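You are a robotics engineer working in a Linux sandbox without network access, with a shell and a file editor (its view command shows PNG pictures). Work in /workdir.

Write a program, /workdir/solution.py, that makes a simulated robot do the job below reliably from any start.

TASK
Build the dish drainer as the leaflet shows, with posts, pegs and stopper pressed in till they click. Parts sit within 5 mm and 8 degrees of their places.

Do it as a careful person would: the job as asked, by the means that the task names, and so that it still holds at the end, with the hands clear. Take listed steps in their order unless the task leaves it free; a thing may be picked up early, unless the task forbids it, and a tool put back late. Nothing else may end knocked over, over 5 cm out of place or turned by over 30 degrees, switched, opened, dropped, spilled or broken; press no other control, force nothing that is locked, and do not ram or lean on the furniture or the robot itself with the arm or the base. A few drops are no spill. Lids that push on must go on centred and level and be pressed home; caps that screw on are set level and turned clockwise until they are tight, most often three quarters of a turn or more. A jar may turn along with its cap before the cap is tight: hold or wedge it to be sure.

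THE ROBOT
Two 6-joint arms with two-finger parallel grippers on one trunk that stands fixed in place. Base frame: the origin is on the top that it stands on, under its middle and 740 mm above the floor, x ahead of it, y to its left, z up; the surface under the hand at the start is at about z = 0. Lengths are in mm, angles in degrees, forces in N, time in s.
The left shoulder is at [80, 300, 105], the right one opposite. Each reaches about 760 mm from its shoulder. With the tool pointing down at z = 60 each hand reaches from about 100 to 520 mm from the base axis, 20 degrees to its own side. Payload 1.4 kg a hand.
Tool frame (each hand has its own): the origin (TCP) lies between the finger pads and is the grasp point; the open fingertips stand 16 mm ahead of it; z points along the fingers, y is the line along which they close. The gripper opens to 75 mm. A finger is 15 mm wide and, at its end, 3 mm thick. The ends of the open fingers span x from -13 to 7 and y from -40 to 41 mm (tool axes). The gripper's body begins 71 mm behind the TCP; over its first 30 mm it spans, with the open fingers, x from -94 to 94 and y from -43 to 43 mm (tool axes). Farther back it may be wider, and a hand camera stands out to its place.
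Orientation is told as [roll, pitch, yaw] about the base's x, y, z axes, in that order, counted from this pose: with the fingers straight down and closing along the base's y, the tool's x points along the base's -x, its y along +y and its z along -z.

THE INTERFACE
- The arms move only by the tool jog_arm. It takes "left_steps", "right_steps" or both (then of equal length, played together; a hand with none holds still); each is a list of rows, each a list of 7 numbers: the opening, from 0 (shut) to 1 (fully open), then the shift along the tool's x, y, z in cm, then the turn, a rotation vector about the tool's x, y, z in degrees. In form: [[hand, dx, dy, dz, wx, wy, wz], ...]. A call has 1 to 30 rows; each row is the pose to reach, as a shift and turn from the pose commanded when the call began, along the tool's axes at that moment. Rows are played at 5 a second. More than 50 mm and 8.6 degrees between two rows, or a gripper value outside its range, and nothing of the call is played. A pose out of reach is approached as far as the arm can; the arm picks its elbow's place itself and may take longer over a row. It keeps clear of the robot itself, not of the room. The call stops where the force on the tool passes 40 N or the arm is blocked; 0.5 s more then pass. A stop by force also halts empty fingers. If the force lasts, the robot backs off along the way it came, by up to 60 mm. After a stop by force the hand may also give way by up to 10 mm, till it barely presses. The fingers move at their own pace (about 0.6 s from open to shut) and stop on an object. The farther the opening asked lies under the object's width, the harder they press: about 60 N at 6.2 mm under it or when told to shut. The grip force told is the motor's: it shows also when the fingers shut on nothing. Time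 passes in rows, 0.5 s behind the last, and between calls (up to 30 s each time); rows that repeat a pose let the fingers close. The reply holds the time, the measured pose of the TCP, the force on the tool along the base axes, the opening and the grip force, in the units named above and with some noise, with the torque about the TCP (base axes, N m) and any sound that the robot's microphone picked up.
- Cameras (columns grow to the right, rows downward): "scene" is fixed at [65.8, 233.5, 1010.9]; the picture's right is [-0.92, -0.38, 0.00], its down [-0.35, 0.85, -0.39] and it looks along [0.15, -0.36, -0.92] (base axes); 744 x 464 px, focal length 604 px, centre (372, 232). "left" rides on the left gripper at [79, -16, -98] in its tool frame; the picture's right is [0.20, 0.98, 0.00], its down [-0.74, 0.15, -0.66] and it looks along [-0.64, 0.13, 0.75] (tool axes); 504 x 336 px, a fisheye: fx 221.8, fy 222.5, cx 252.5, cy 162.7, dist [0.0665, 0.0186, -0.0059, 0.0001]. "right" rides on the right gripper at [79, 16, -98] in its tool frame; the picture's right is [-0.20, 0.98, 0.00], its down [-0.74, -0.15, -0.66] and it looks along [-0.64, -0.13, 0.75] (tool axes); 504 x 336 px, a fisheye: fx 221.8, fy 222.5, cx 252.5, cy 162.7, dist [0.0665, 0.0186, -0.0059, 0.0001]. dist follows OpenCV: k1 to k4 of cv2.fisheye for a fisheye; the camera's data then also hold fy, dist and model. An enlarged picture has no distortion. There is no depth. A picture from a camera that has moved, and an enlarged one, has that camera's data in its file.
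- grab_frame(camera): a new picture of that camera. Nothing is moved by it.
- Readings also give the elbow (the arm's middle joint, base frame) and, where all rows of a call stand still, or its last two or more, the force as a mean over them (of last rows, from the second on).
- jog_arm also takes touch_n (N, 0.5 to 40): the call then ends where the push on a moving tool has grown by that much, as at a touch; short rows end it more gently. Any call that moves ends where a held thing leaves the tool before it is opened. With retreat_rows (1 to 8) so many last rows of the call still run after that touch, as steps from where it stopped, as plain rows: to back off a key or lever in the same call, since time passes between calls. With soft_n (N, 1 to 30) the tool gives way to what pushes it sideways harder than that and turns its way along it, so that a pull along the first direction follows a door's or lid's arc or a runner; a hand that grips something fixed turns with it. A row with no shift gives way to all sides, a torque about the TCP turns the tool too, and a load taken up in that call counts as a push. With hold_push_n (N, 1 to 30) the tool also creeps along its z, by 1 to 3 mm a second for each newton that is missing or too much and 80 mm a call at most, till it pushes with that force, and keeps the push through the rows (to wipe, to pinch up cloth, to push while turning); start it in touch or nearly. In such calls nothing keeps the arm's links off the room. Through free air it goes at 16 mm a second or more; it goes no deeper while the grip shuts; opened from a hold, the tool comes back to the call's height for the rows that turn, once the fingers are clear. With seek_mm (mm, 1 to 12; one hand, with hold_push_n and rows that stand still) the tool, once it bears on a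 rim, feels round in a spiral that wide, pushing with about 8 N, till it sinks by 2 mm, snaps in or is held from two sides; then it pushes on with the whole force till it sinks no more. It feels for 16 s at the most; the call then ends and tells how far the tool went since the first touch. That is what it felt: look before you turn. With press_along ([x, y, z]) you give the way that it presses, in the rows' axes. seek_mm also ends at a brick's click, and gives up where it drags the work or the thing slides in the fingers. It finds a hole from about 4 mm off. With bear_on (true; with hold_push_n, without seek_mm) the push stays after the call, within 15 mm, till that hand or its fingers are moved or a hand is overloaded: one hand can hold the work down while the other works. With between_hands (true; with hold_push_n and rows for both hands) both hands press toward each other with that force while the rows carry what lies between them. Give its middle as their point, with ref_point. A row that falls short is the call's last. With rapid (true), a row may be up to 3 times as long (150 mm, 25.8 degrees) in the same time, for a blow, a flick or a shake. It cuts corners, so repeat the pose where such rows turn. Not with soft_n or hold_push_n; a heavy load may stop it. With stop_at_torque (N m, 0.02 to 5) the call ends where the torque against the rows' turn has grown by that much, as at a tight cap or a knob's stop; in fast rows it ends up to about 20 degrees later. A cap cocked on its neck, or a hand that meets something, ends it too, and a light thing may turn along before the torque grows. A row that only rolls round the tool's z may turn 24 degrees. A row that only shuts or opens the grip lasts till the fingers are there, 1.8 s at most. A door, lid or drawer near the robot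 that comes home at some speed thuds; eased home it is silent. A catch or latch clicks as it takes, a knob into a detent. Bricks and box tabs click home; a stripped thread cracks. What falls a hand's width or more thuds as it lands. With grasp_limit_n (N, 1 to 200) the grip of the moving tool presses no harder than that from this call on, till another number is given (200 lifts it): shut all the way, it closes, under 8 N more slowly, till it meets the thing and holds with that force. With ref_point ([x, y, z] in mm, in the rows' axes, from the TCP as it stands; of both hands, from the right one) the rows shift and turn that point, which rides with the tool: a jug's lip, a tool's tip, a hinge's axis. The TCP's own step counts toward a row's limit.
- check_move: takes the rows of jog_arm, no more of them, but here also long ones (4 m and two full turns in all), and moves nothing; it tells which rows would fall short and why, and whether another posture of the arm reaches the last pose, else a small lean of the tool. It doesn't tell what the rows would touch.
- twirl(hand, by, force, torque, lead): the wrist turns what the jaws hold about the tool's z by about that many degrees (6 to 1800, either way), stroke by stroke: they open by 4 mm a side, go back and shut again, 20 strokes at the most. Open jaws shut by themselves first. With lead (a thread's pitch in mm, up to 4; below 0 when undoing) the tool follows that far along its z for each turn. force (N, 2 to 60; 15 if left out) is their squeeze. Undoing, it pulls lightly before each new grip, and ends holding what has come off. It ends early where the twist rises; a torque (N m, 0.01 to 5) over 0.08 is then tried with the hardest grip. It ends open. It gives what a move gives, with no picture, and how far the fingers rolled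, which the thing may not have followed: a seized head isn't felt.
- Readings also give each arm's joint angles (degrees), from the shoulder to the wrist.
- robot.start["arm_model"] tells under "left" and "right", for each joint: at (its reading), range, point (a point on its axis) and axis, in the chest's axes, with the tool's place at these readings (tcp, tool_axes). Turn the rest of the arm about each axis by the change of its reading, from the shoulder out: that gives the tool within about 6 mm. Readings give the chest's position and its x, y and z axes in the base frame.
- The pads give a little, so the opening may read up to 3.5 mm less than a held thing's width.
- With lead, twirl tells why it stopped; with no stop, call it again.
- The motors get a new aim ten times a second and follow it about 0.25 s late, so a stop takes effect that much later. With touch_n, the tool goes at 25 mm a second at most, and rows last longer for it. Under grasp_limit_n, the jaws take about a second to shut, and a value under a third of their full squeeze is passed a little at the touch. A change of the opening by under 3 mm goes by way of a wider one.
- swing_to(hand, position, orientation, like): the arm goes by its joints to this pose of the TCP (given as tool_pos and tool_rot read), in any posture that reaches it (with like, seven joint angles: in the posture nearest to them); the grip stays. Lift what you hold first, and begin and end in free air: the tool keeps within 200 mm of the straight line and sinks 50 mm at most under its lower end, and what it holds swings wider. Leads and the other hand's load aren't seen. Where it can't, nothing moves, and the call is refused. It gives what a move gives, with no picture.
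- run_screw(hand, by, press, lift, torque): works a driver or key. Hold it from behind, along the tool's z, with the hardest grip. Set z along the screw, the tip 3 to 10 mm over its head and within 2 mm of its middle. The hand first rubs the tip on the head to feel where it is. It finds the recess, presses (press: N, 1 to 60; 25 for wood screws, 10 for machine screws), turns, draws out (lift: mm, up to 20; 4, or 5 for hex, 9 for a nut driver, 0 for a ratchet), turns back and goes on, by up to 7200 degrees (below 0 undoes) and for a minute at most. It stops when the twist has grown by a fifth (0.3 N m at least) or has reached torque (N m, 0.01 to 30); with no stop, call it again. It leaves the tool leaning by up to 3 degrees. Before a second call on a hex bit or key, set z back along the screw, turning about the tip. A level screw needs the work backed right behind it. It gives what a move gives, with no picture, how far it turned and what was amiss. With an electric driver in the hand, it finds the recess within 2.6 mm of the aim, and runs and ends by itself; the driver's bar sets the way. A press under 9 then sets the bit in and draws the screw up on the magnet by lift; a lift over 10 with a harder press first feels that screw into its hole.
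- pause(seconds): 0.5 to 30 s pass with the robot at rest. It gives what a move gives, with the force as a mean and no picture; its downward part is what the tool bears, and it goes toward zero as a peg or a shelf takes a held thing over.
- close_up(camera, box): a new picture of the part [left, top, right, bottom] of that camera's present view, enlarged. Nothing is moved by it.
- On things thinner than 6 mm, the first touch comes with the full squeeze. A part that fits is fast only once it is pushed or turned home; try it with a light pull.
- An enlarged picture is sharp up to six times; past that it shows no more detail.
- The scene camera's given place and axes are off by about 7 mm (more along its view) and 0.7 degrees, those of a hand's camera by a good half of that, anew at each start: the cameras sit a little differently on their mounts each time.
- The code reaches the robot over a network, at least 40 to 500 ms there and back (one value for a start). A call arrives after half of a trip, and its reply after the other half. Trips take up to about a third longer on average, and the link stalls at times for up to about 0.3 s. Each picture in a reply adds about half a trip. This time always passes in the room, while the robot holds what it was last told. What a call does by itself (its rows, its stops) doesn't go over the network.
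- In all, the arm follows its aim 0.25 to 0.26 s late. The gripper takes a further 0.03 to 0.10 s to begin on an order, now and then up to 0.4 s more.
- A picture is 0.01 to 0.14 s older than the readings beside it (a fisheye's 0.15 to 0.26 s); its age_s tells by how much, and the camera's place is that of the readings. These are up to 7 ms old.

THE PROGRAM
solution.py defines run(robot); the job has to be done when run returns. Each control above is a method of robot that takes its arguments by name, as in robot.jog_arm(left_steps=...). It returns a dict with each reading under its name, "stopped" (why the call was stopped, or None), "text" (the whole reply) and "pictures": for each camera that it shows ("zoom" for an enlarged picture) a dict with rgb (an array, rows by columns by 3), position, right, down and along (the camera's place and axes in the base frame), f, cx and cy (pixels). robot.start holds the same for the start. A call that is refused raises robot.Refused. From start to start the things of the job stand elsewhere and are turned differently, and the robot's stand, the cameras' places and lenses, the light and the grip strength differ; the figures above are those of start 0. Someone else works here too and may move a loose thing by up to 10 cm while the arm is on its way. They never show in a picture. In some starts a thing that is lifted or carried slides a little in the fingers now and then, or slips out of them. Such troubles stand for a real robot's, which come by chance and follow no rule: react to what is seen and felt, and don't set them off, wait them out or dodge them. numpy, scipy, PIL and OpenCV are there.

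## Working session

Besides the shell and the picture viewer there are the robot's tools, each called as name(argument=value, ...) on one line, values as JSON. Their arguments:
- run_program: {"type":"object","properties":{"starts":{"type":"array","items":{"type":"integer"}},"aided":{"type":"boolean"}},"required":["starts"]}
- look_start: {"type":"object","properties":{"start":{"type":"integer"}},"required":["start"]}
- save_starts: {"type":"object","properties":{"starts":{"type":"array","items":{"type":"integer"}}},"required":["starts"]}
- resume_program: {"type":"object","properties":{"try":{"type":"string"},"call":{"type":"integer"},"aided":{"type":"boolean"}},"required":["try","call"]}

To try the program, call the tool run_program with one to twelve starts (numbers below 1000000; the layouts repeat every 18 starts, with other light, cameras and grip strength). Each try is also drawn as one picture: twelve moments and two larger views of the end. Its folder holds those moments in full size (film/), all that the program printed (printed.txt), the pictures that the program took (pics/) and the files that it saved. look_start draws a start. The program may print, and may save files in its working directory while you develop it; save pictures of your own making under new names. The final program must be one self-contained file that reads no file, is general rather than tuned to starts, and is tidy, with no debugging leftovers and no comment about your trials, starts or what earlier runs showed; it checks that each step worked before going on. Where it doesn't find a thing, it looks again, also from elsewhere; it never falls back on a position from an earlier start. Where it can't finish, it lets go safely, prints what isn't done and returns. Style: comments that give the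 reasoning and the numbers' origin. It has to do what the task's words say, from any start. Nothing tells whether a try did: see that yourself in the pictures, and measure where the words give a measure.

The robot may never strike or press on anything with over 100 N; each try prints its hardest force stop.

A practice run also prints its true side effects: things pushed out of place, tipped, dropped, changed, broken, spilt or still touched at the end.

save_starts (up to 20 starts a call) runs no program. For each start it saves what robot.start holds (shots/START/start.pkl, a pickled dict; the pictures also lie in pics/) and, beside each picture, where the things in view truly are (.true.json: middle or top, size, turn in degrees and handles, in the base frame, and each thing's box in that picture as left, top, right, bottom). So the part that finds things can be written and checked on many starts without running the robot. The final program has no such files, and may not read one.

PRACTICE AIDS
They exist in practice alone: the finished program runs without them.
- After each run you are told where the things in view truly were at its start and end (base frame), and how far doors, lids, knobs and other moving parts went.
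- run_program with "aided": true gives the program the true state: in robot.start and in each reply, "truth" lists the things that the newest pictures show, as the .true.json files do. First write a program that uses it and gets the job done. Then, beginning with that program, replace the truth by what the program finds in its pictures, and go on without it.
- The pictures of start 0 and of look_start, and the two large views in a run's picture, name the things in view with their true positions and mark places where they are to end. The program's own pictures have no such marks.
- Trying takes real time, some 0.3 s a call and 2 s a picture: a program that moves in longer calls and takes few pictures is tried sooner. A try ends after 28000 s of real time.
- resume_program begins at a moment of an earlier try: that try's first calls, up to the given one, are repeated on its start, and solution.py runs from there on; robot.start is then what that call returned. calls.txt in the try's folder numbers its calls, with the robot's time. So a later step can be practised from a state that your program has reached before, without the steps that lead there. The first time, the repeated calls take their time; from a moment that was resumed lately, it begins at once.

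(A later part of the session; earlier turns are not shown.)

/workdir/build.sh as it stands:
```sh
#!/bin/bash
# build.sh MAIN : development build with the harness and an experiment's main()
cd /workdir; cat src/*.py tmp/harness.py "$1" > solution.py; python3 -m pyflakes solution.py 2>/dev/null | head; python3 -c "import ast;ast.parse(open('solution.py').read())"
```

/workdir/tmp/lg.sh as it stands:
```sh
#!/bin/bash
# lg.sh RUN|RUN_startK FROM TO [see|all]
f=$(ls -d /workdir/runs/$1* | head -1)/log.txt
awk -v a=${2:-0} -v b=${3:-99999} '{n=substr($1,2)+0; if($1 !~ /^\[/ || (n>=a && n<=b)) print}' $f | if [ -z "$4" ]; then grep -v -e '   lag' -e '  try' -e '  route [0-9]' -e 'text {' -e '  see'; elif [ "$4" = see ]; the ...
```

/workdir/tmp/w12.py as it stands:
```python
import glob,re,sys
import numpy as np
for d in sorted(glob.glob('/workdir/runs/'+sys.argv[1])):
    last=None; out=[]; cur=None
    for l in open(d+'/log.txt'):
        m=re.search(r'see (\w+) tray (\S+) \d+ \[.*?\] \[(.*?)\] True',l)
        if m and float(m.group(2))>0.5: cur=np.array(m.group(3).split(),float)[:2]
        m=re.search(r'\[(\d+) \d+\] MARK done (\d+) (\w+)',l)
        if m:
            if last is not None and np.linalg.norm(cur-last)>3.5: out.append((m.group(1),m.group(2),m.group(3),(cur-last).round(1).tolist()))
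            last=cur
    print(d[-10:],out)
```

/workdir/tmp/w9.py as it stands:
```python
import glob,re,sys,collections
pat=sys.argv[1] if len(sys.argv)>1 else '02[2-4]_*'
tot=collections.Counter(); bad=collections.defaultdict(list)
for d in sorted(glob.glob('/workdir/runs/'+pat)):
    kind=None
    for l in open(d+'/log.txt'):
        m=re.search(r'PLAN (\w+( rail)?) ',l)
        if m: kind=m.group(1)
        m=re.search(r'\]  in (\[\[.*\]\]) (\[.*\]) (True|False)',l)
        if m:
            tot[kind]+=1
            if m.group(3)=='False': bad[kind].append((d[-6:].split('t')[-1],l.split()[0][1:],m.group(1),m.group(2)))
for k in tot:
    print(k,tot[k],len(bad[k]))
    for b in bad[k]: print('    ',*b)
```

View /workdir/runs/033_start64/film.png

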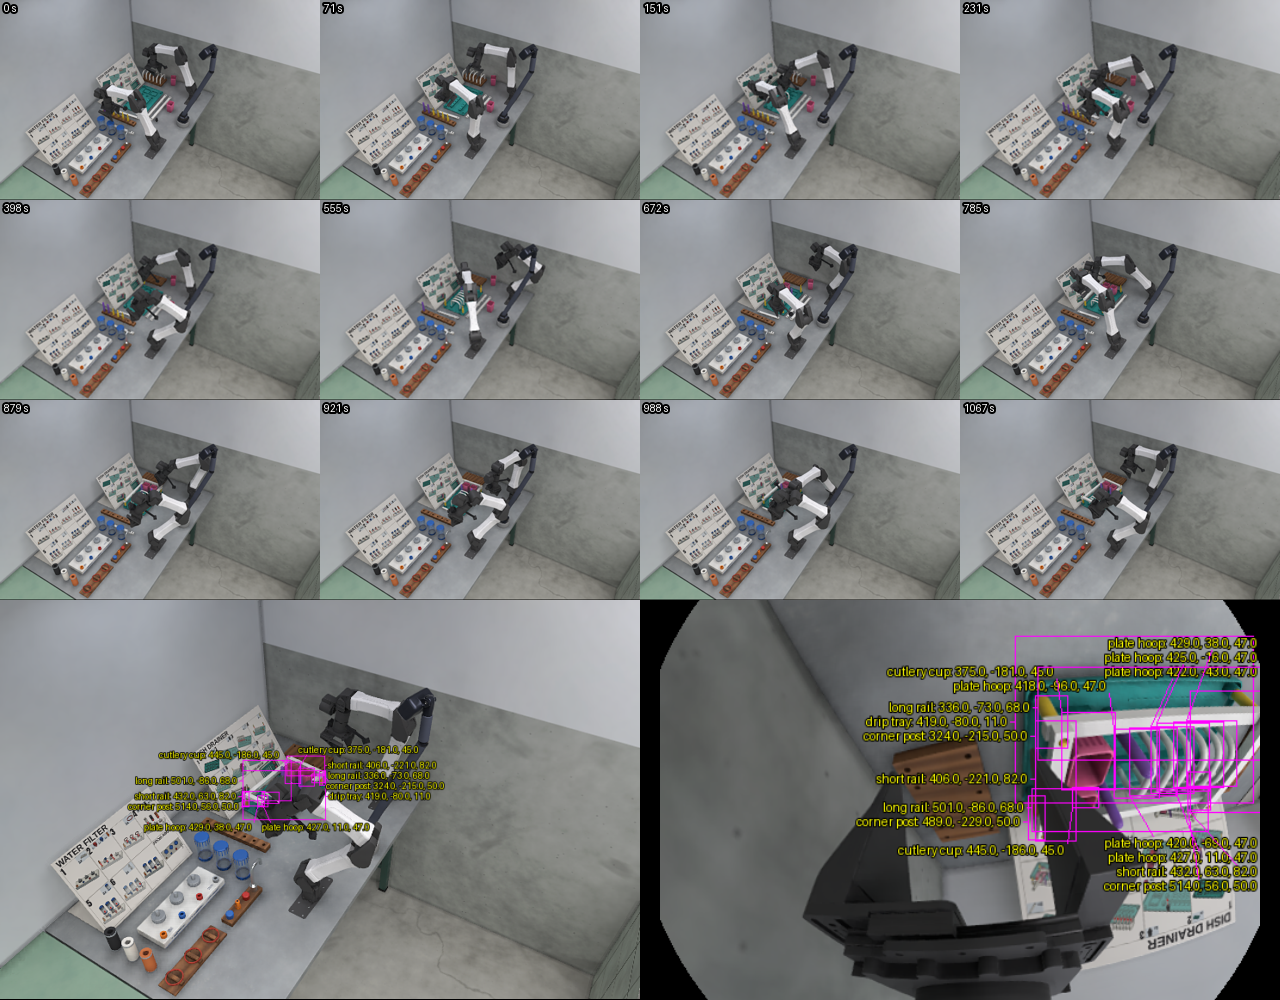

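```bash
cd /workdir; cat tmp/m3.py; ./build.sh tmp/m3.py; wc -l solution.py
```

```text
def main(robot):
    whole_job(robot)
2894 solution.py
```

run_program(starts=[64,69,73,74,75,76,77,78,79,80,81,82])

```text
start 64: the program ran to its end; ended at 1069 s after 491 calls; force stops 0; side effects: none; picture: runs/034_start64/film.png
truly, at the start (base frame, mm): drip tray middle [399.0, -71.0, 11.0], turned -89.0 degrees; plate hoop middle [380.0, -347.0, 47.0], turned 0.0 degrees; plate hoop middle [416.0, -347.0, 47.0], turned 0.0 degrees; plate hoop middle [452.0, -347.0, 47.0], turned 0.0 degrees; plate hoop middle [488.0, -347.0, 47.0], turned 0.0 degrees; plate hoop middle [524.0, -346.0, 47.0], turned 0.0 degrees; plate hoop middle [560.0, -346.0, 47.0], turned 0.0 degrees; cutlery cup middle [152.0, -77.0, 40.0], turned 1.0 degrees; cutlery cup middle [291.0, -383.0, 40.0], turned 25.0 degrees; long rail middle [223.0, -55.0, 7.0], turned -90.0 degrees; short rail middle [354.0, 285.0, 7.0], turned 3.0 degrees; long rail middle [267.0, -60.0, 7.0], turned -90.0 degrees; short rail middle [406.0, 141.0, 7.0], turned -174.0 degrees; corner post middle [363.0, 202.0, 50.0], turned 92.0 degrees; corner post middle [407.0, 203.0, 50.0], turned 92.0 degrees; corner post middle [451.0, 204.0, 50.0], turned 92.0 degrees
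truly, at the end (base frame, mm): drip tray middle [401.0, -71.0, 11.0], turned -89.0 degrees; plate hoop middle [402.0, -88.0, 47.0], turned 91.0 degrees; plate hoop middle [401.0, -62.0, 47.0], turned 91.0 degrees; plate hoop middle [400.0, -35.0, 47.0], turned 91.0 degrees; plate hoop middle [400.0, -10.0, 47.0], turned 91.0 degrees; plate hoop middle [398.0, 46.0, 47.0], turned 91.0 degrees; plate hoop middle [399.0, 19.0, 47.0], turned 91.0 degrees; cutlery cup middle [436.0, -174.0, 45.0], turned -89.0 degrees; cutlery cup middle [368.0, -177.0, 45.0], turned 91.0 degrees; long rail middle [483.0, -69.0, 68.0], turned -89.0 degrees; short rail middle [398.0, 72.0, 82.0], turned 1.0 degrees; long rail middle [318.0, -73.0, 68.0], turned -89.0 degrees; short rail middle [404.0, -214.0, 82.0], turned -179.0 degrees; corner post middle [487.0, -213.0, 50.0], turned 39.0 degrees; corner post middle [321.0, -216.0, 50.0], turned 46.0 degrees; corner post middle [481.0, 73.0, 50.0], turned 76.0 degrees
The dish drainer is built.

start 69: the program ran to its end; ended at 862 s after 418 calls; force stops 0; side effects: none; picture: runs/034_start69/film.png
truly, at the start (base frame, mm): drip tray middle [405.0, -304.0, 11.0], turned -88.0 degrees; plate hoop middle [310.0, -614.0, 47.0], turned 8.0 degrees; plate hoop middle [346.0, -609.0, 47.0], turned 8.0 degrees; plate hoop middle [382.0, -604.0, 47.0], turned 8.0 degrees; plate hoop middle [417.0, -599.0, 47.0], turned 8.0 degrees; plate hoop middle [453.0, -594.0, 47.0], turned 8.0 degrees; plate hoop middle [489.0, -589.0, 47.0], turned 8.0 degrees; cutlery cup middle [242.0, -557.0, 40.0], turned -3.0 degrees; cutlery cup middle [104.0, -528.0, 40.0], turned 157.0 degrees; long rail middle [171.0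, -322.0, 7.0], turned -87.0 degrees; short rail middle [402.0, -105.0, 7.0], turned -2.0 degrees; long rail middle [247.0, -306.0, 7.0], turned -91.0 degrees; short rail middle [162.0, -94.0, 7.0], turned 165.0 degrees; corner post middle [287.0, -11.0, 50.0], turned 90.0 degrees; corner post middle [331.0, -11.0, 50.0], turned 90.0 degrees; corner post middle [375.0, -11.0, 50.0], turned 90.0 degrees
truly, at the end (base frame, mm): drip tray middle [405.0, -304.0, 11.0], turned -88.0 degrees; plate hoop middle [406.0, -321.0, 47.0], turned 92.0 degrees; plate hoop middle [405.0, -294.0, 47.0], turned 92.0 degrees; plate hoop middle [404.0, -268.0, 47.0], turned 92.0 degrees; plate hoop middle [403.0, -240.0, 47.0], turned 92.0 degrees; plate hoop middle [403.0, -213.0, 47.0], turned 92.0 degrees; plate hoop middle [402.0, -186.0, 47.0], turned 92.0 degrees; cutlery cup middle [442.0, -406.0, 45.0], turned -88.0 degrees; cutlery cup middle [374.0, -409.0, 45.0], turned -88.0 degrees; long rail middle [323.0, -307.0, 68.0], turned 92.0 degrees; short rail middle [410.0, -447.0, 82.0], turned 2.0 degrees; long rail middle [489.0, -301.0, 68.0], turned 92.0 degrees; short rail middle [401.0, -162.0, 82.0], turned -178.0 degrees; corner post middle [493.0, -444.0, 50.0], turned 56.0 degrees; corner post middle [327.0, -450.0, 50.0], turned 47.0 degrees; corner post middle [484.0, -159.0, 50.0], turned 85.0 degrees
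The dish drainer is built.

start 73: the program ran to its end; ended at 1269 s after 558 calls; force stops 0; side effects: none; picture: runs/034_start73/film.png
truly, at the start (base frame, mm): drip tray middle [419.0, -106.0, 11.0], turned -90.0 degrees; plate hoop middle [270.0, -339.0, 47.0], turned -2.0 degrees; plate hoop middle [306.0, -340.0, 47.0], turned -2.0 degrees; plate hoop middle [342.0, -341.0, 47.0], turned -2.0 degrees; plate hoop middle [378.0, -343.0, 47.0], turned -2.0 degrees; plate hoop middle [414.0, -344.0, 47.0], turned -2.0 degrees; plate hoop middle [450.0, -346.0, 47.0], turned -2.0 degrees; cutlery cup middle [147.0, -405.0, 40.0], turned 76.0 degrees; cutlery cup middle [575.0, -408.0, 40.0], turned 144.0 degrees; long rail middle [205.0, -93.0, 7.0], turned -95.0 degrees; short rail middle [396.0, 87.0, 7.0], turned 0.0 degrees; long rail middle [109.0, -84.0, 7.0], turned 85.0 degrees; short rail middle [338.0, 142.0, 7.0], turned 2.0 degrees; corner post middle [278.0, 190.0, 50.0], turned 90.0 degrees; corner post middle [322.0, 190.0, 50.0], turned 90.0 degrees; corner post middle [366.0, 190.0, 50.0], turned 90.0 degrees
truly, at the end (base frame, mm): drip tray middle [424.0, -104.0, 11.0], turned -89.0 degrees; plate hoop middle [425.0, -122.0, 47.0], turned 91.0 degrees; plate hoop middle [425.0, -94.0, 47.0], turned 91.0 degrees; plate hoop middle [424.0, -68.0, 47.0], turned 91.0 degrees; plate hoop middle [423.0, -41.0, 47.0], turned 91.0 degrees; plate hoop middle [423.0, -14.0, 47.0], turned 91.0 degrees; plate hoop middle [422.0, 13.0, 47.0], turned 91.0 degrees; cutlery cup middle [459.0, -209.0, 45.0], turned -89.0 degrees; cutlery cup middle [392.0, -208.0, 45.0], turned -89.0 degrees; long rail middle [342.0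, -106.0, 68.0], turned -89.0 degrees; short rail middle [422.0, 39.0, 82.0], turned 1.0 degrees; long rail middle [507.0, -102.0, 68.0], turned 91.0 degrees; short rail middle [428.0, -247.0, 82.0], turned 1.0 degrees; corner post middle [510.0, -246.0, 50.0], turned 22.0 degrees; corner post middle [344.0, -249.0, 50.0], turned 22.0 degrees; corner post middle [505.0, 40.0, 50.0], turned 76.0 degrees
long rail: something holds the right arm back
long rail: out of reach
The dish drainer is built.

start 74: the program ran to its end; ended at 985 s after 453 calls; force stops 0; side effects: none; picture: runs/034_start74/film.png
truly, at the start (base frame, mm): drip tray middle [411.0, -210.0, 11.0], turned -90.0 degrees; plate hoop middle [346.0, -503.0, 47.0], turned 3.0 degrees; plate hoop middle [382.0, -501.0, 47.0], turned 3.0 degrees; plate hoop middle [418.0, -500.0, 47.0], turned 3.0 degrees; plate hoop middle [454.0, -498.0, 47.0], turned 3.0 degrees; plate hoop middle [490.0, -496.0, 47.0], turned 3.0 degrees; plate hoop middle [526.0, -495.0, 47.0], turned 3.0 degrees; cutlery cup middle [248.0, -504.0, 40.0], turned -86.0 degrees; cutlery cup middle [142.0, -475.0, 40.0], turned -129.0 degrees; long rail middle [189.0, -218.0, 7.0], turned -95.0 degrees; short rail middle [308.0, -9.0, 7.0], turned -175.0 degrees; long rail middle [256.0, -258.0, 7.0], turned -84.0 degrees; short rail middle [408.0, 54.0, 7.0], turned -8.0 degrees; corner post middle [296.0, 122.0, 50.0], turned 87.0 degrees; corner post middle [340.0, 120.0, 50.0], turned 87.0 degrees; corner post middle [384.0, 118.0, 50.0], turned 87.0 degrees
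truly, at the end (base frame, mm): drip tray middle [427.0, -205.0, 11.0], turned -87.0 degrees; plate hoop middle [428.0, -222.0, 47.0], turned 93.0 degrees; plate hoop middle [427.0, -195.0, 47.0], turned 93.0 degrees; plate hoop middle [426.0, -169.0, 47.0], turned 93.0 degrees; plate hoop middle [424.0, -142.0, 47.0], turned 93.0 degrees; plate hoop middle [423.0, -114.0, 47.0], turned 93.0 degrees; plate hoop middle [421.0, -88.0, 47.0], turned 93.0 degrees; cutlery cup middle [399.0, -310.0, 45.0], turned -86.0 degrees; cutlery cup middle [465.0, -307.0, 45.0], turned -87.0 degrees; long rail middle [509.0, -201.0, 68.0], turned 93.0 degrees; short rail middle [434.0, -348.0, 82.0], turned -177.0 degrees; long rail middle [344.0, -209.0, 68.0], turned -87.0 degrees; short rail middle [419.0, -63.0, 82.0], turned 2.0 degrees; corner post middle [517.0, -344.0, 50.0], turned -4.0 degrees; corner post middle [351.0, -352.0, 50.0], turned 3.0 degrees; corner post middle [503.0, -59.0, 50.0], turned 17.0 degrees
cup: not where it was: cup
The dish drainer is built.

start 75: the program ran to its end; ended at 997 s after 435 calls; force stops 0; side effects: none; picture: runs/034_start75/film.png
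truly, at the start (base frame, mm): drip tray middle [354.0, -351.0, 11.0], turned -86.0 degrees; plate hoop middle [259.0, -601.0, 47.0], turned 3.0 degrees; plate hoop middle [295.0, -599.0, 47.0], turned 3.0 degrees; plate hoop middle [331.0, -597.0, 47.0], turned 3.0 degrees; plate hoop middle [366.0, -595.0, 47.0], turned 3.0 degrees; plate hoop middle [402.0, -594.0, 47.0], turned 3.0 degrees; plate hoop middle [438.0, -592.0, 47.0], turned 3.0 degrees; cutlery cup middle [96.0, -581.0, 40.0], turned 134.0 degrees; cutlery cup middle [315.0, -706.0, 40.0], turned 88.0 degrees; long rail middle [181.0, -360.0, 7.0], turned -89.0 degrees; short rail middle [-14.0, -210.0, 7.0], turned -90.0 degrees; long rail middle [217.0, -360.0, 7.0], turned -90.0 degrees; short rail middle [349.0, -130.0, 7.0], turned -1.0 degrees; corner post middle [231.0, -61.0, 50.0], turned 94.0 degrees; corner post middle [275.0, -58.0, 50.0], turned 94.0 degrees; corner post middle [319.0, -55.0, 50.0], turned 94.0 degrees
truly, at the end (base frame, mm): drip tray middle [354.0, -352.0, 11.0], turned -86.0 degrees; plate hoop middle [356.0, -369.0, 47.0], turned 94.0 degrees; plate hoop middle [353.0, -341.0, 47.0], turned 94.0 degrees; plate hoop middle [352.0, -315.0, 47.0], turned 94.0 degrees; plate hoop middle [350.0, -288.0, 47.0], turned 94.0 degrees; plate hoop middle [348.0, -260.0, 47.0], turned 94.0 degrees; plate hoop middle [346.0, -234.0, 47.0], turned 94.0 degrees; cutlery cup middle [395.0, -454.0, 45.0], turned 94.0 degrees; cutlery cup middle [329.0, -459.0, 45.0], turned 95.0 degrees; long rail middle [437.0, -346.0, 68.0], turned 94.0 degrees; short rail middle [344.0, -208.0, 82.0], turned -176.0 degrees; long rail middle [271.0, -357.0, 68.0], turned -86.0 degrees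; short rail middle [364.0, -494.0, 82.0], turned 4.0 degrees; corner post middle [447.0, -488.0, 50.0], turned 50.0 degrees; corner post middle [282.0, -500.0, 50.0], turned 49.0 degrees; corner post middle [427.0, -203.0, 50.0], turned 88.0 degrees
The dish drainer is built.

start 76: the program ran to its end; ended at 852 s after 393 calls; force stops 0; side effects: none; picture: runs/034_start76/film.png
truly, at the start (base frame, mm): drip tray middle [363.0, -371.0, 11.0], turned -92.0 degrees; plate hoop middle [258.0, -665.0, 47.0], turned 19.0 degrees; plate hoop middle [292.0, -654.0, 47.0], turned 19.0 degrees; plate hoop middle [326.0, -642.0, 47.0], turned 19.0 degrees; plate hoop middle [361.0, -631.0, 47.0], turned 19.0 degrees; plate hoop middle [395.0, -619.0, 47.0], turned 19.0 degrees; plate hoop middle [429.0, -608.0, 47.0], turned 19.0 degrees; cutlery cup middle [30.0, -464.0, 40.0], turned 57.0 degrees; cutlery cup middle [88.0, -595.0, 40.0], turned 120.0 degrees; long rail middle [153.0, -241.0, 7.0], turned 97.0 degrees; short rail middle [350.0, -175.0, 7.0], turned -2.0 degrees; long rail middle [213.0, -341.0, 7.0], turned -93.0 degrees; short rail middle [427.0, -119.0, 7.0], turned 1.0 degrees; corner post middle [284.0, -28.0, 50.0], turned 90.0 degrees; corner post middle [328.0, -27.0, 50.0], turned 90.0 degrees; corner post middle [372.0, -27.0, 50.0], turned 90.0 degrees
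truly, at the end (base frame, mm): drip tray middle [364.0, -371.0, 11.0], turned -93.0 degrees; plate hoop middle [363.0, -388.0, 47.0], turned 87.0 degrees; plate hoop middle [365.0, -361.0, 47.0], turned 88.0 degrees; plate hoop middle [366.0, -334.0, 47.0], turned 87.0 degrees; plate hoop middle [368.0, -307.0, 47.0], turned 88.0 degrees; plate hoop middle [369.0, -280.0, 47.0], turned 87.0 degrees; plate hoop middle [369.0, -253.0, 47.0], turned 88.0 degrees; cutlery cup middle [393.0, -476.0, 45.0], turned 88.0 degrees; cutlery cup middle [326.0, -473.0, 45.0], turned 87.0 degrees; long rail middle [281.0, -367.0, 68.0], turned 87.0 degrees; short rail middle [370.0, -228.0, 82.0], turned -2.0 degrees; long rail middle [448.0, -374.0, 68.0], turned 87.0 degrees; short rail middle [358.0, -513.0, 82.0], turned -2.0 degrees; corner post middle [275.0, -510.0, 50.0], turned 20.0 degrees; corner post middle [453.0, -232.0, 50.0], turned 12.0 degrees; corner post middle [288.0, -224.0, 50.0], turned 62.0 degrees
The dish drainer is built.

start 77: the program ran to its end; ended at 973 s after 447 calls; force stops 0; side effects: none; picture: runs/034_start77/film.png
truly, at the start (base frame, mm): drip tray middle [363.0, -258.0, 11.0], turned -87.0 degrees; plate hoop middle [223.0, -551.0, 47.0], turned 4.0 degrees; plate hoop middle [259.0, -548.0, 47.0], turned 4.0 degrees; plate hoop middle [295.0, -545.0, 47.0], turned 4.0 degrees; plate hoop middle [331.0, -542.0, 47.0], turned 4.0 degrees; plate hoop middle [367.0, -540.0, 47.0], turned 4.0 degrees; plate hoop middle [403.0, -537.0, 47.0], turned 4.0 degrees; cutlery cup middle [109.0, -419.0, 40.0], turned 40.0 degrees; cutlery cup middle [109.0, -523.0, 40.0], turned -21.0 degrees; long rail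 middle [151.0, -157.0, 7.0], turned 85.0 degrees; short rail middle [336.0, -54.0, 7.0], turned 2.0 degrees; long rail middle [210.0, -245.0, 7.0], turned -86.0 degrees; short rail middle [346.0, -16.0, 7.0], turned 0.0 degrees; corner post middle [298.0, 33.0, 50.0], turned 89.0 degrees; corner post middle [342.0, 33.0, 50.0], turned 89.0 degrees; corner post middle [386.0, 32.0, 50.0], turned 89.0 degrees
truly, at the end (base frame, mm): drip tray middle [366.0, -258.0, 11.0], turned -86.0 degrees; plate hoop middle [368.0, -275.0, 47.0], turned 94.0 degrees; plate hoop middle [366.0, -249.0, 47.0], turned 94.0 degrees; plate hoop middle [364.0, -221.0, 47.0], turned 94.0 degrees; plate hoop middle [362.0, -194.0, 47.0], turned 94.0 degrees; plate hoop middle [360.0, -167.0, 47.0], turned 94.0 degrees; plate hoop middle [359.0, -141.0, 47.0], turned 94.0 degrees; cutlery cup middle [340.0, -364.0, 45.0], turned -87.0 degrees; cutlery cup middle [406.0, -359.0, 45.0], turned -86.0 degrees; long rail middle [283.0, -263.0, 68.0], turned 94.0 degrees; short rail middle [376.0, -401.0, 82.0], turned 4.0 degrees; long rail middle [449.0, -253.0, 68.0], turned 94.0 degrees; short rail middle [356.0, -115.0, 82.0], turned 4.0 degrees; corner post middle [459.0, -395.0, 50.0], turned 66.0 degrees; corner post middle [293.0, -406.0, 50.0], turned 49.0 degrees; corner post middle [439.0, -110.0, 50.0], turned 95.0 degrees
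stopper: out of reach
The dish drainer is built.

start 78: the program ran to its end; ended at 1028 s after 430 calls; force stops 0; side effects: none; picture: runs/034_start78/film.png
truly, at the start (base frame, mm): drip tray middle [401.0, -317.0, 11.0], turned -88.0 degrees; plate hoop middle [313.0, -579.0, 47.0], turned -14.0 degrees; plate hoop middle [348.0, -587.0, 47.0], turned -14.0 degrees; plate hoop middle [383.0, -596.0, 47.0], turned -14.0 degrees; plate hoop middle [418.0, -604.0, 47.0], turned -14.0 degrees; plate hoop middle [453.0, -613.0, 47.0], turned -14.0 degrees; plate hoop middle [488.0, -621.0, 47.0], turned -14.0 degrees; cutlery cup middle [161.0, -370.0, 40.0], turned -81.0 degrees; cutlery cup middle [196.0, -590.0, 40.0], turned 85.0 degrees; long rail middle [219.0, -327.0, 7.0], turned -90.0 degrees; short rail middle [384.0, -119.0, 7.0], turned 5.0 degrees; long rail middle [257.0, -328.0, 7.0], turned -92.0 degrees; short rail middle [325.0, -64.0, 7.0], turned -1.0 degrees; corner post middle [210.0, -4.0, 50.0], turned 98.0 degrees; corner post middle [253.0, 3.0, 50.0], turned 98.0 degrees; corner post middle [297.0, 9.0, 50.0], turned 98.0 degrees
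truly, at the end (base frame, mm): drip tray middle [401.0, -317.0, 11.0], turned -88.0 degrees; plate hoop middle [398.0, -198.0, 47.0], turned 92.0 degrees; plate hoop middle [398.0, -226.0, 47.0], turned 91.0 degrees; plate hoop middle [400.0, -252.0, 47.0], turned 91.0 degrees; plate hoop middle [400.0, -279.0, 47.0], turned 91.0 degrees; plate hoop middle [401.0, -307.0, 47.0], turned 92.0 degrees; plate hoop middle [402.0, -333.0, 47.0], turned 92.0 degrees; cutlery cup middle [369.0, -420.0, 45.0], turned -89.0 degrees; cutlery cup middle [437.0, -420.0, 45.0], turned 92.0 degrees; long rail middle [484.0, -314.0, 68.0], turned -89.0 degrees; short rail middle [397.0, -173.0, 82.0], turned 2.0 degrees; long rail middle [319.0, -318.0, 68.0], turned 92.0 degrees; short rail middle [406.0, -460.0, 82.0], turned 2.0 degrees; corner post middle [488.0, -457.0, 50.0], turned 56.0 degrees; corner post middle [322.0, -462.0, 50.0], turned 47.0 degrees; corner post middle [480.0, -171.0, 50.0], turned 93.0 degrees
long rail: not where it was: long rail
The dish drainer is built.

start 79: the program ran to its end; ended at 1013 s after 426 calls; force stops 0; side effects: none; picture: runs/034_start79/film.png
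truly, at the start (base frame, mm): drip tray middle [389.0, -220.0, 11.0], turned -86.0 degrees; plate hoop middle [316.0, -458.0, 47.0], turned 0.0 degrees; plate hoop middle [352.0, -458.0, 47.0], turned 0.0 degrees; plate hoop middle [388.0, -458.0, 47.0], turned 0.0 degrees; plate hoop middle [424.0, -458.0, 47.0], turned 0.0 degrees; plate hoop middle [460.0, -458.0, 47.0], turned 0.0 degrees; plate hoop middle [496.0, -458.0, 47.0], turned 0.0 degrees; cutlery cup middle [415.0, -565.0, 40.0], turned 111.0 degrees; cutlery cup middle [191.0, -487.0, 40.0], turned 15.0 degrees; long rail middle [240.0, -158.0, 7.0], turned 88.0 degrees; short rail middle [410.0, -19.0, 7.0], turned -2.0 degrees; long rail middle [171.0, -214.0, 7.0], turned 95.0 degrees; short rail middle [386.0, 31.0, 7.0], turned -1.0 degrees; corner post middle [206.0, 80.0, 50.0], turned 91.0 degrees; corner post middle [250.0, 80.0, 50.0], turned 91.0 degrees; corner post middle [294.0, 81.0, 50.0], turned 91.0 degrees
truly, at the end (base frame, mm): drip tray middle [389.0, -220.0, 11.0], turned -86.0 degrees; plate hoop middle [390.0, -237.0, 47.0], turned 94.0 degrees; plate hoop middle [388.0, -210.0, 47.0], turned 94.0 degrees; plate hoop middle [386.0, -184.0, 47.0], turned 94.0 degrees; plate hoop middle [385.0, -157.0, 47.0], turned 94.0 degrees; plate hoop middle [382.0, -130.0, 47.0], turned 94.0 degrees; plate hoop middle [380.0, -102.0, 47.0], turned 94.0 degrees; cutlery cup middle [363.0, -327.0, 45.0], turned 93.0 degrees; cutlery cup middle [430.0, -321.0, 45.0], turned 94.0 degrees; long rail middle [472.0, -214.0, 68.0], turned -86.0 degrees; short rail middle [399.0, -364.0, 82.0], turned 4.0 degrees; long rail middle [307.0, -227.0, 68.0], turned 94.0 degrees; short rail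 middle [380.0, -77.0, 82.0], turned 4.0 degrees; corner post middle [482.0, -357.0, 50.0], turned 66.0 degrees; corner post middle [317.0, -369.0, 50.0], turned 58.0 degrees; corner post middle [462.0, -72.0, 50.0], turned 95.0 degrees
The dish drainer is built.

start 80: the program ran to its end; ended at 972 s after 433 calls; force stops 0; side effects: none; picture: runs/034_start80/film.png
truly, at the start (base frame, mm): drip tray middle [412.0, -67.0, 11.0], turned -92.0 degrees; plate hoop middle [248.0, -361.0, 47.0], turned 17.0 degrees; plate hoop middle [282.0, -351.0, 47.0], turned 17.0 degrees; plate hoop middle [317.0, -341.0, 47.0], turned 17.0 degrees; plate hoop middle [351.0, -330.0, 47.0], turned 17.0 degrees; plate hoop middle [386.0, -320.0, 47.0], turned 17.0 degrees; plate hoop middle [420.0, -310.0, 47.0], turned 17.0 degrees; cutlery cup middle [156.0, -355.0, 40.0], turned 15.0 degrees; cutlery cup middle [79.0, -136.0, 40.0], turned -133.0 degrees; long rail middle [188.0, -18.0, 7.0], turned -96.0 degrees; short rail middle [422.0, 131.0, 7.0], turned -5.0 degrees; long rail middle [271.0, -37.0, 7.0], turned -91.0 degrees; short rail middle [323.0, 198.0, 7.0], turned -4.0 degrees; corner post middle [374.0, 278.0, 50.0], turned 84.0 degrees; corner post middle [418.0, 273.0, 50.0], turned 84.0 degrees; corner post middle [461.0, 269.0, 50.0], turned 84.0 degrees
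truly, at the end (base frame, mm): drip tray middle [414.0, -66.0, 11.0], turned -92.0 degrees; plate hoop middle [414.0, -83.0, 47.0], turned 88.0 degrees; plate hoop middle [414.0, -56.0, 47.0], turned 88.0 degrees; plate hoop middle [415.0, -30.0, 47.0], turned 88.0 degrees; plate hoop middle [416.0, -3.0, 47.0], turned 88.0 degrees; plate hoop middle [417.0, 24.0, 47.0], turned 88.0 degrees; plate hoop middle [419.0, 52.0, 47.0], turned 89.0 degrees; cutlery cup middle [376.0, -169.0, 45.0], turned 88.0 degrees; cutlery cup middle [445.0, -170.0, 45.0], turned 88.0 degrees; long rail middle [497.0, -70.0, 68.0], turned -92.0 degrees; short rail middle [409.0, -209.0, 82.0], turned -2.0 degrees; long rail middle [331.0, -64.0, 68.0], turned -92.0 degrees; short rail middle [418.0, 76.0, 82.0], turned -2.0 degrees; corner post middle [493.0, -212.0, 50.0], turned 27.0 degrees; corner post middle [327.0, -207.0, 50.0], turned -32.0 degrees; corner post middle [502.0, 74.0, 50.0], turned 34.0 degrees
The dish drainer is built.

start 81: the program ran to its end; ended at 939 s after 439 calls; force stops 0; side effects: none; picture: runs/034_start81/film.png
truly, at the start (base frame, mm): drip tray middle [410.0, -209.0, 11.0], turned -87.0 degrees; plate hoop middle [276.0, -496.0, 47.0], turned 11.0 degrees; plate hoop middle [311.0, -490.0, 47.0], turned 11.0 degrees; plate hoop middle [347.0, -483.0, 47.0], turned 11.0 degrees; plate hoop middle [382.0, -476.0, 47.0], turned 11.0 degrees; plate hoop middle [418.0, -470.0, 47.0], turned 11.0 degrees; plate hoop middle [453.0, -463.0, 47.0], turned 11.0 degrees; cutlery cup middle [169.0, -406.0, 40.0], turned 24.0 degrees; cutlery cup middle [169.0, -512.0, 40.0], turned -59.0 degrees; long rail middle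 [206.0, -155.0, 7.0], turned -95.0 degrees; short rail middle [396.0, -13.0, 7.0], turned 0.0 degrees; long rail middle [256.0, -101.0, 7.0], turned 91.0 degrees; short rail middle [396.0, 34.0, 7.0], turned 0.0 degrees; corner post middle [262.0, 88.0, 50.0], turned 90.0 degrees; corner post middle [306.0, 88.0, 50.0], turned 90.0 degrees; corner post middle [350.0, 87.0, 50.0], turned 90.0 degrees
truly, at the end (base frame, mm): drip tray middle [410.0, -208.0, 11.0], turned -87.0 degrees; plate hoop middle [412.0, -225.0, 47.0], turned 93.0 degrees; plate hoop middle [410.0, -199.0, 47.0], turned 93.0 degrees; plate hoop middle [408.0, -172.0, 47.0], turned 93.0 degrees; plate hoop middle [407.0, -145.0, 47.0], turned 93.0 degrees; plate hoop middle [405.0, -118.0, 47.0], turned 93.0 degrees; plate hoop middle [404.0, -90.0, 47.0], turned 93.0 degrees; cutlery cup middle [450.0, -310.0, 45.0], turned 93.0 degrees; cutlery cup middle [381.0, -314.0, 45.0], turned -87.0 degrees; long rail middle [493.0, -203.0, 68.0], turned 93.0 degrees; short rail middle [402.0, -66.0, 82.0], turned 3.0 degrees; long rail middle [327.0, -212.0, 68.0], turned 93.0 degrees; short rail middle [418.0, -351.0, 82.0], turned 3.0 degrees; corner post middle [501.0, -346.0, 50.0], turned 71.0 degrees; corner post middle [336.0, -356.0, 50.0], turned 64.0 degrees; corner post middle [485.0, -61.0, 50.0], turned 95.0 degrees
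short rail: the short rail slipped out of the fingers
The dish drainer is built.

start 82: the program ran to its end; ended at 862 s after 422 calls; force stops 0; side effects: none; picture: runs/034_start82/film.png
truly, at the start (base frame, mm): drip tray middle [399.0, -71.0, 11.0], turned -89.0 degrees; plate hoop middle [380.0, -347.0, 47.0], turned 0.0 degrees; plate hoop middle [416.0, -347.0, 47.0], turned 0.0 degrees; plate hoop middle [452.0, -347.0, 47.0], turned 0.0 degrees; plate hoop middle [488.0, -347.0, 47.0], turned 0.0 degrees; plate hoop middle [524.0, -346.0, 47.0], turned 0.0 degrees; plate hoop middle [560.0, -346.0, 47.0], turned 0.0 degrees; cutlery cup middle [152.0, -77.0, 40.0], turned 1.0 degrees; cutlery cup middle [291.0, -383.0, 40.0], turned 25.0 degrees; long rail middle [223.0, -55.0, 7.0], turned -90.0 degrees; short rail middle [354.0, 285.0, 7.0], turned 3.0 degrees; long rail middle [267.0, -60.0, 7.0], turned -90.0 degrees; short rail middle [406.0, 141.0, 7.0], turned -174.0 degrees; corner post middle [363.0, 202.0, 50.0], turned 92.0 degrees; corner post middle [407.0, 203.0, 50.0], turned 92.0 degrees; corner post middle [451.0, 204.0, 50.0], turned 92.0 degrees
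truly, at the end (base frame, mm): drip tray middle [401.0, -71.0, 11.0], turned -89.0 degrees; plate hoop middle [402.0, -88.0, 47.0], turned 91.0 degrees; plate hoop middle [401.0, -62.0, 47.0], turned 91.0 degrees; plate hoop middle [401.0, -34.0, 47.0], turned 91.0 degrees; plate hoop middle [400.0, -7.0, 47.0], turned 91.0 degrees; plate hoop middle [399.0, 20.0, 47.0], turned 91.0 degrees; plate hoop middle [399.0, 46.0, 47.0], turned 91.0 degrees; cutlery cup middle [438.0, -173.0, 45.0], turned -89.0 degrees; cutlery cup middle [368.0, -176.0, 45.0], turned 91.0 degrees; long rail middle [483.0, -70.0, 68.0], turned -89.0 degrees; short rail middle [399.0, 72.0, 82.0], turned 1.0 degrees; long rail middle [317.0, -74.0, 68.0], turned -89.0 degrees; short rail middle [403.0, -214.0, 82.0], turned -179.0 degrees; corner post middle [487.0, -212.0, 50.0], turned 41.0 degrees; corner post middle [321.0, -216.0, 50.0], turned 45.0 degrees; corner post middle [481.0, 74.0, 50.0], turned 76.0 degrees
The dish drainer is built.
```

```bash
cd /workdir; export OMP_NUM_THREADS=1 OPENBLAS_NUM_THREADS=1; grep -H "TROUBLE\|STOP\|leant\|STUCK\|touches\|Traceback" runs/034_*/log.txt | cut -c6-260; python3 tmp/w9.py '034_*' | tail -12; python3 tmp/w12.py '034_*' | grep -v '\[\]'
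```

```text
034_start73/log.txt:[378 1496] TROUBLE something holds the right arm back
034_start73/log.txt:[395 1540] TROUBLE out of reach
034_start74/log.txt:[316 1142] TROUBLE not where it was: cup
034_start77/log.txt:[20 114]   STOP right hand out of reach, approached as far as the arm can: row 7 (row 7: the arm would meet the robot's body; short by 3.0 mm and 0.0 degrees)
034_start77/log.txt:[21 115] TROUBLE out of reach
034_start78/log.txt:[341 1298] TROUBLE not where it was: long rail
034_start81/log.txt:[379 1377]   STOP stopped in row 7 (right hand): the held thing left the tool; the commanded pose is now the measured one
034_start81/log.txt:[380 1378] TROUBLE the short rail slipped out of the fingers
peg 24 0
cup 30 6
     76 269 [[0.3, 0.2, 7.2], [0.3, 0.1, 6.7]] [-1.9  1.9  9.6]
     77 291 [[0.7, -1.2, 12.0], [0.5, -1.0, 12.2]] [0.4 0.  9. ]
     77 309 [[-1.5, -1.5, 11.5], [-1.4, -1.5, 11.8]] [ 0.1 -0.2  7.7]
     78 295 [[-0.2, -1.3, 11.6], [-0.5, -1.1, 11.7]] [-3.8  1.   2.4]
     79 312 [[-1.0, -0.3, 7.6], [-1.7, 0.3, 7.0]] [-2.4 -1.4 11.2]
     80 320 [[0.7, -0.6, 10.9], [0.2, -0.1, 10.8]] [ 1.9  0.4 12.6]
long rail 26 2
     73 427 [[-2.6, -2.1, 12.7], [-2.1, 2.3, 29.8]] [4.6 2.3 4.9]
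     73 449 [[-1.2, 0.0, 17.3], [-1.0, 2.0, 29.3]] [2.7 0.8 4.9]
short rail 24 0
34_start73 [('319', '12', 'peg', [6.0, -0.7])]
34_start74 [('290', '12', 'peg', [7.0, 1.2]), ('312', '13', 'cup', [8.5, 2.9])]
34_start75 [('110', '3', 'hoop', [-1.4, -4.2])]
34_start77 [('442', '18', 'short', [-4.0, -0.2])]
34_start79 [('223', '10', 'post', [3.4, -3.7]), ('244', '11', 'peg', [-3.6, 4.0]), ('329', '14', 'cup', [2.5, 3.1])]
34_start80 [('57', '1', 'hoop', [-5.0, -3.0])]
```

```bash
cd /workdir; tmp/lg.sh 034_start73 366 432 all | cut -c1-230 | grep -v "see .* \(rack\|holder\|cup\|tray\)"
```

```text
[366 1428]  sunk [[0.6, 0.3, 12.8], [0.4, 0.4, 12.6]] [-2.7 -0.2 -0.8]
[367 1431]   text {'hold_push_n': 5, 'press_along': [0.5763746133996436, 0.08317548552197941, 0.8129416606599728]} | 
[367 1431]  pushed [[0.5, 0.1, 8.6], [0.3, 0.3, 8.5]] [-2.7 -0.2  3.3] False
[368 1470]   text {'hold_push_n': 6, 'press_along': [0.5763794230834665, 0.0835873983410739, 0.8128960004112095], 'seek_mm': 2} | the right tool went since the first touch: [-0.6, -0.2, 0.0]
[368 1470]  sought [[0.5, -0.1, -0.1], [0.5, -0.1, 0.4]] [-2.6  0.3  6.2] True
[368 1470]  in [[0.5, -0.1, -0.1], [0.5, -0.1, 0.4]] [-2.6  0.3  6.2] True
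[371 1474]    lag [0.16 0.07 0.14 0.08 0.29 0.28] [-1. -1. -1.  1. -1. -1.] band [0.12 0.2  0.2  0.36 0.56 0.54] bias [-0.03 -0.06 -0.14 -0.09 -0.13 -0.09] [ 0.1  0.  -1.5]
[372 1477] MARK done 14 cup
[373 1483] PLAN long rail right 4.0 [27.8   0.   19.55] [ 0.57  0.   -0.82] [100.21 -82.92   0.24] [ 0. -0.  1.] 18 
[374 1485]  near 1.2 12.0
[374 1486]   route 3 0 11.6 [11.58 12.  ] [110.27  44.37] 117 False
[376 1491]    lag [-0.19 -0.23  0.16 -0.28 -0.28 -0.02] [ 1.  1.  1. -1.  1.  1.] band [0.09 0.18 0.18 0.37 0.5  0.49] bias [ 0.03 -0.03 -0.09 -0.06 -0.03  0.  ] [0.7 2.1 1.1]
[377 1493]   see right short rail 0.75 15 [ 0.36  1.92  3.59  0.33 -0.21  0.08] [331.24 140.1   -0.04] True
[377 1493]   see right short rail 0.84 26 [ 0.11 -0.28 -0.23  0.02  0.1  -0.08] [389.01  84.74  -0.33] True
[377 1493]   see right long rail 0.87 193 [ 3.98  0.1   1.46  0.28 -0.46 -0.44] [101.06 -80.12   0.47] True
[377 1493]  pre [-6.38 -0.99  0.96  0.   -1.2   0.55]
[378 1496]    lag [ 0.07  0.59  0.76 -3.31 -0.34  0.23] [ 1.  1.  1. -1.  1.  1.] band [0.05 0.14 0.21 0.43 0.45 0.48] bias [-0.04 -0.11 -0.03 -0.16 -0.13 -0.  ] [ 2.2  1.2 25.7]
[378 1496] TROUBLE something holds the right arm back
[378 1496] MARK trouble
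[384 1509] PLAN long rail right 4.1 [41.7   0.   19.55] [ 0.57  0.   -0.82] [101.06 -80.12   0.47] [ 0. -0.  1.] 18 
[385 1511]  near 1.6 18.8
[385 1511]   route 1 0 18.8 [23.27 18.78] [209.11  44.67] 209 False
[386 1512]    lag [ 0.65  0.17 -0.14 -0.2   0.48  0.42] [ 1.  1.  1. -1.  1.  1.] band [0.05 0.14 0.21 0.43 0.45 0.48] bias [-0.04 -0.11 -0.03 -0.16 -0.13 -0.  ] [-0.5 -1.2  1.5]
[387 1514]   see right long rail 1.0 160 [ 0.24 -0.47  0.28  0.16 -0.31 -0.33] [196.33 -92.85   0.15] True
[387 1514]   see right short rail 0.96 22 [ 0.03 -0.03 -0.03  0.    0.04 -0.02] [331.26 140.09  -0.1 ] True
[387 1514]   see right short rail 0.9 18 [ 0.05 -0.22 -0.32  0.01  0.07 -0.04] [389.04  84.73  -0.41] True
[387 1515]   see right long rail 0.91 204 [ 1.63 -0.11  0.08  0.03 -0.1   0.03] [101.12 -78.97   0.42] True
[387 1515]  pre [-3.64  0.23  0.74  0.09 -0.5   0.03]
[388 1518]    lag [-0.39  0.02 -0.09  0.28 -0.34 -0.37] [ 1.  1.  1. -1.  1.  1.] band [0.16 0.17 0.18 0.47 0.54 0.57] bias [ 0.16 -0.05 -0.08 -0.23  0.04  0.14] [ 0.9 -0.6  0.9]
[388 1518]  at [ 0.83 -0.99 -0.31 -0.13  0.25 -0.09] [ 0.9 -0.6  0.9]
[389 1519]  shut 17.2 [ 0.98 -1.1  -0.7  -0.2   0.23 -0.17] [ 0.1 -4.5  0.8]
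[390 1520]  put cost [1.91]
[390 1520]  near 1.7 16.2
[390 1521]   route 3 0 15.4 [15.44 16.17] [ 44.52 123.92] 163 True
[392 1531]    lag [-0.02  0.71 -1.46  0.5   0.    0.26] [-1.  1.  1.  1. -1. -1.] band [0.08 0.18 0.16 0.41 0.47 0.49] bias [ 0.02 -0.04 -0.11 -0.13 -0.08  0.01] [1.9 1.  2.4]
[393 1533]   WIDER long rail 0.54 165
[393 1533]   see right long rail 0.66 195 [ 1.01 -0.48 -2.68 -1.05 -4.51 -0.03] [ 493.11 -103.26  100.49] True
[393 1534]  tips [[0.4, 3.7, 52.3], [1.2, 2.9, 30.1]] 3.53
[395 1540]   see scene long rail 0.83 340 [-6.83 -0.27  0.69 -0.12 -0.31 -0.02] [ 494.95 -111.4   100.83] True
[395 1540]  above [[-5.9, 4.1, 53.1], [-5.0, 2.7, 29.6]] 1.02
[395 1540] TROUBLE out of reach
[395 1540] MARK trouble
[401 1557]   see right long rail 0.48 145 [ 0.03 -0.03 -0.17  0.13 -0.    0.08] [ 488.16 -114.02  184.58] True
[401 1559] SET DOWN True [129.75  48.82  20.02] [ 0.09  0.5  -0.86]
[401 1559]   route 3 0 34.9 [34.94 40.  ] [189.73 264.55] 265 False
[402 1562]   route 1 0 25.7 [40. 40.] [209.67  70.02] 210 True
[403 1566]    lag [-0.07  0.06  0.15 -0.02 -0.17 -0.06] [ 1. -1.  1. -1.  1.  1.] band [0.09 0.29 0.05 0.51 0.47 0.44] bias [ 0.02  0.16 -0.31  0.04 -0.08  0.1 ] [0.6 4.7 1. ]
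[404 1568]   see right long rail 1.0 105 [-0.   -0.91  0.09  0.05 -0.03 -0.1 ] [196.55 -92.66   0.23] True
[404 1568]   see right short rail 0.88 42 [ 0.23  0.08  0.34  0.04  0.18 -0.1 ] [331.35 140.3   -0.02] True
[404 1568]   see right short rail 0.93 50 [ 0.08 -0.25 -0.08  0.01  0.11 -0.1 ] [389.1   84.91  -0.43] True
[405 1571]    lag [-0.19 -0.23  0.37  0.38  0.   -0.2 ] [ 1.  1.  1. -1.  1.  1.] band [0.07 0.28 0.08 0.52 0.44 0.43] bias [-0.01  0.18 -0.26  0.04 -0.13  0.08] [ 0.1 -0.3  4.9]
[407 1575] PLAN long rail right 4.0 [13.9   0.   19.55] [ 0.57  0.   -0.82] [119.64   3.67   0.  ] [0. 0. 1.] 18 
[408 1577]  near 4.4 18.8
[408 1577]   route 1 0 18.8 [21.22 18.75] [47.94 44.12] 48 False
[409 1578]    lag [ 0.22 -0.01  0.2  -0.26  0.14 -0.18] [ 1. -1.  1. -1.  1. -1.] band [0.04 0.24 0.15 0.44 0.44 0.39] bias [-0.07  0.1  -0.13  0.17 -0.13  0.01] [ 0.3  2.5 -0.1]
[410 1580]   see right long rail 1.0 153 [0.23 0.28 0.07 0.08 0.02 0.11] [196.59 -92.64   0.2 ] True
[410 1580]   see right short rail 1.0 27 [ 0.02 -0.01 -0.01  0.    0.06 -0.02] [331.37 140.34  -0.02] True
[410 1580]   see right short rail 1.0 39 [ 0.03 -0.1  -0.15 -0.    0.09 -0.05] [389.1   84.95  -0.44] True
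[410 1581]   see right long rail 0.98 195 [ 5.91 -0.51  0.82  0.03 -0.12 -0.21] [121.52   9.56   0.3 ] True
[410 1581]  pre [-5.45 -0.39  3.5   0.07 -0.25 -0.05]
[411 1584]    lag [-0.14  0.28 -0.08 -1.15 -0.15 -0.08] [ 1.  1.  1. -1.  1.  1.] band [0.08 0.24 0.19 0.49 0.47 0.42] bias [ 0.01  0.09 -0.06  0.08 -0.08 -0.05] [-1.2 -9.5 15.5]
[411 1584]  at [-4.21 -0.39  1.83 -0.07 -0.93  0.02] [-1.2 -9.5 15.5]
[412 1585]  shut 17.1 [-2.7  -2.34  0.81  0.45 -0.59 -0.39] [-1.7 -4.3  9.9]
[413 1586]  put cost [1.91]
[413 1586]  near 1.3 16.1
[413 1587]   route 3 0 16.1 [23.34 16.14] [ 41.49 123.1 ] 166 True
[414 1595]    lag [ 0.24  0.18 -0.38 -0.1   0.01  0.33] [-1.  1. -1.  1. -1. -1.] band [0.08 0.24 0.19 0.49 0.47 0.42] bias [ 0.01  0.09 -0.06  0.08 -0.08 -0.05] [-6.4 -1.4 -2.7]
[415 1598]   see right long rail 0.53 129 [-0.37  0.29  1.98  0.55  0.07  0.39] [ 497.59 -108.77  107.46] True
[415 1598]  tips [[-4.1, -0.5, 48.1], [-4.1, -0.1, 48.2]] 1.52
[417 1603]   see scene long rail 0.82 358 [-3.36  0.04  0.95 -0.23 -0.52  0.15] [ 498.98 -113.36  108.48] True
[417 1603]  above [[-7.1, 0.5, 50.3], [-7.1, -0.6, 48.2]] 1.03
[418 1606]    lag [ 0.07 -0.46  0.43 -0.46 -0.06  0.26] [ 1. -1.  1. -1.  1.  1.] band [0.08 0.24 0.19 0.49 0.47 0.42] bias [ 0.01  0.09 -0.06  0.08 -0.08 -0.05] [7.5 2.3 1.4]
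[418 1606]  aim  [[-0.4, 1.1, 34.7], [-0.4, 0.1, 35.8]]
[419 1608]  tips [[0.1, 1.7, 34.6], [0.1, 0.9, 35.5]] 1.05
[420 1612]    lag [-0.02 -0.6   0.64 -0.59  0.06  0.08] [ 1. -1.  1. -1.  1.  1.] band [0.08 0.24 0.19 0.49 0.47 0.42] bias [ 0.01  0.09 -0.06  0.08 -0.08 -0.05] [4.4 1.4 0.8]
[420 1612]  aim  [[0.6, 1.6, 37.0], [0.6, 0.7, 37.6]]
[421 1614]  tips [[1.1, 2.0, 36.9], [1.1, 1.4, 37.5]] 1.06
[422 1617]    lag [ 0.    0.16 -0.12  0.05 -0.05 -0.1 ] [ 1. -1.  1. -1.  1.  1.] band [0.08 0.35 0.31 0.61 0.48 0.44] bias [-0.   -0.11  0.14 -0.12 -0.06 -0.02] [ 1.3  0.3 -0.1]
[422 1617]  aim  [[0.1, 0.4, 41.6], [0.1, 0.7, 41.7]]
[423 1619]  tips [[0.5, 0.7, 42.3], [0.5, 1.7, 42.2]] 1.04
[424 1627]   text {'touch_n': 12} | 
[425 1629]   WIDER long rail 0.36 90
[425 1629]   see right long rail 0.75 198 [-0.65 -1.   -0.34 -1.39  2.99 -0.58] [ 498.09 -105.8    80.23] True
[427 1635]   see scene long rail 0.95 368 [-1.75 -0.13  0.18  0.08  0.04 -0.02] [ 498.25 -107.76   80.42] True
[427 1636]  above [[-1.6, -1.8, 13.2], [-1.1, 2.5, 29.2]] 0.98
[427 1636]  half [[-1.6, -1.8, 13.2], [-1.1, 2.5, 29.2]] [4.6 2.3 4.9]
[427 1636]  in [[-2.6, -2.1, 12.7], [-2.1, 2.3, 29.8]] [4.6 2.3 4.9] False
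[429 1645]    lag [-0.11 -0.29  0.52 -0.52 -0.24 -0.12] [ 0.  1. -1.  1.  0.  0.] band [0.08 0.32 0.28 0.6  0.47 0.42] bias [-0.   -0.05  0.1  -0.1  -0.08 -0.05] [-7.3 -3.2 -2.9]
[430 1647]   see right long rail 0.5 132 [ 0.2   0.25  0.3   0.1  -0.01  0.06] [ 497.19 -108.06  113.22] True
[430 1648]  tips [[-1.3, -0.3, 44.6], [-0.7, 3.2, 63.4]] 1.4
[432 1653]   see scene long rail 0.83 372 [-0.79  0.03 -0.11  0.04  0.02 -0.02] [ 497.15 -108.69  113.2 ] True
[432 1653]  above [[-2.2, -0.3, 44.7], [-1.6, 3.5, 63.4]] 0.88
[432 1653]   route 1 0 23.9 [40.   25.26] [263.58 268.26] 303 False
```

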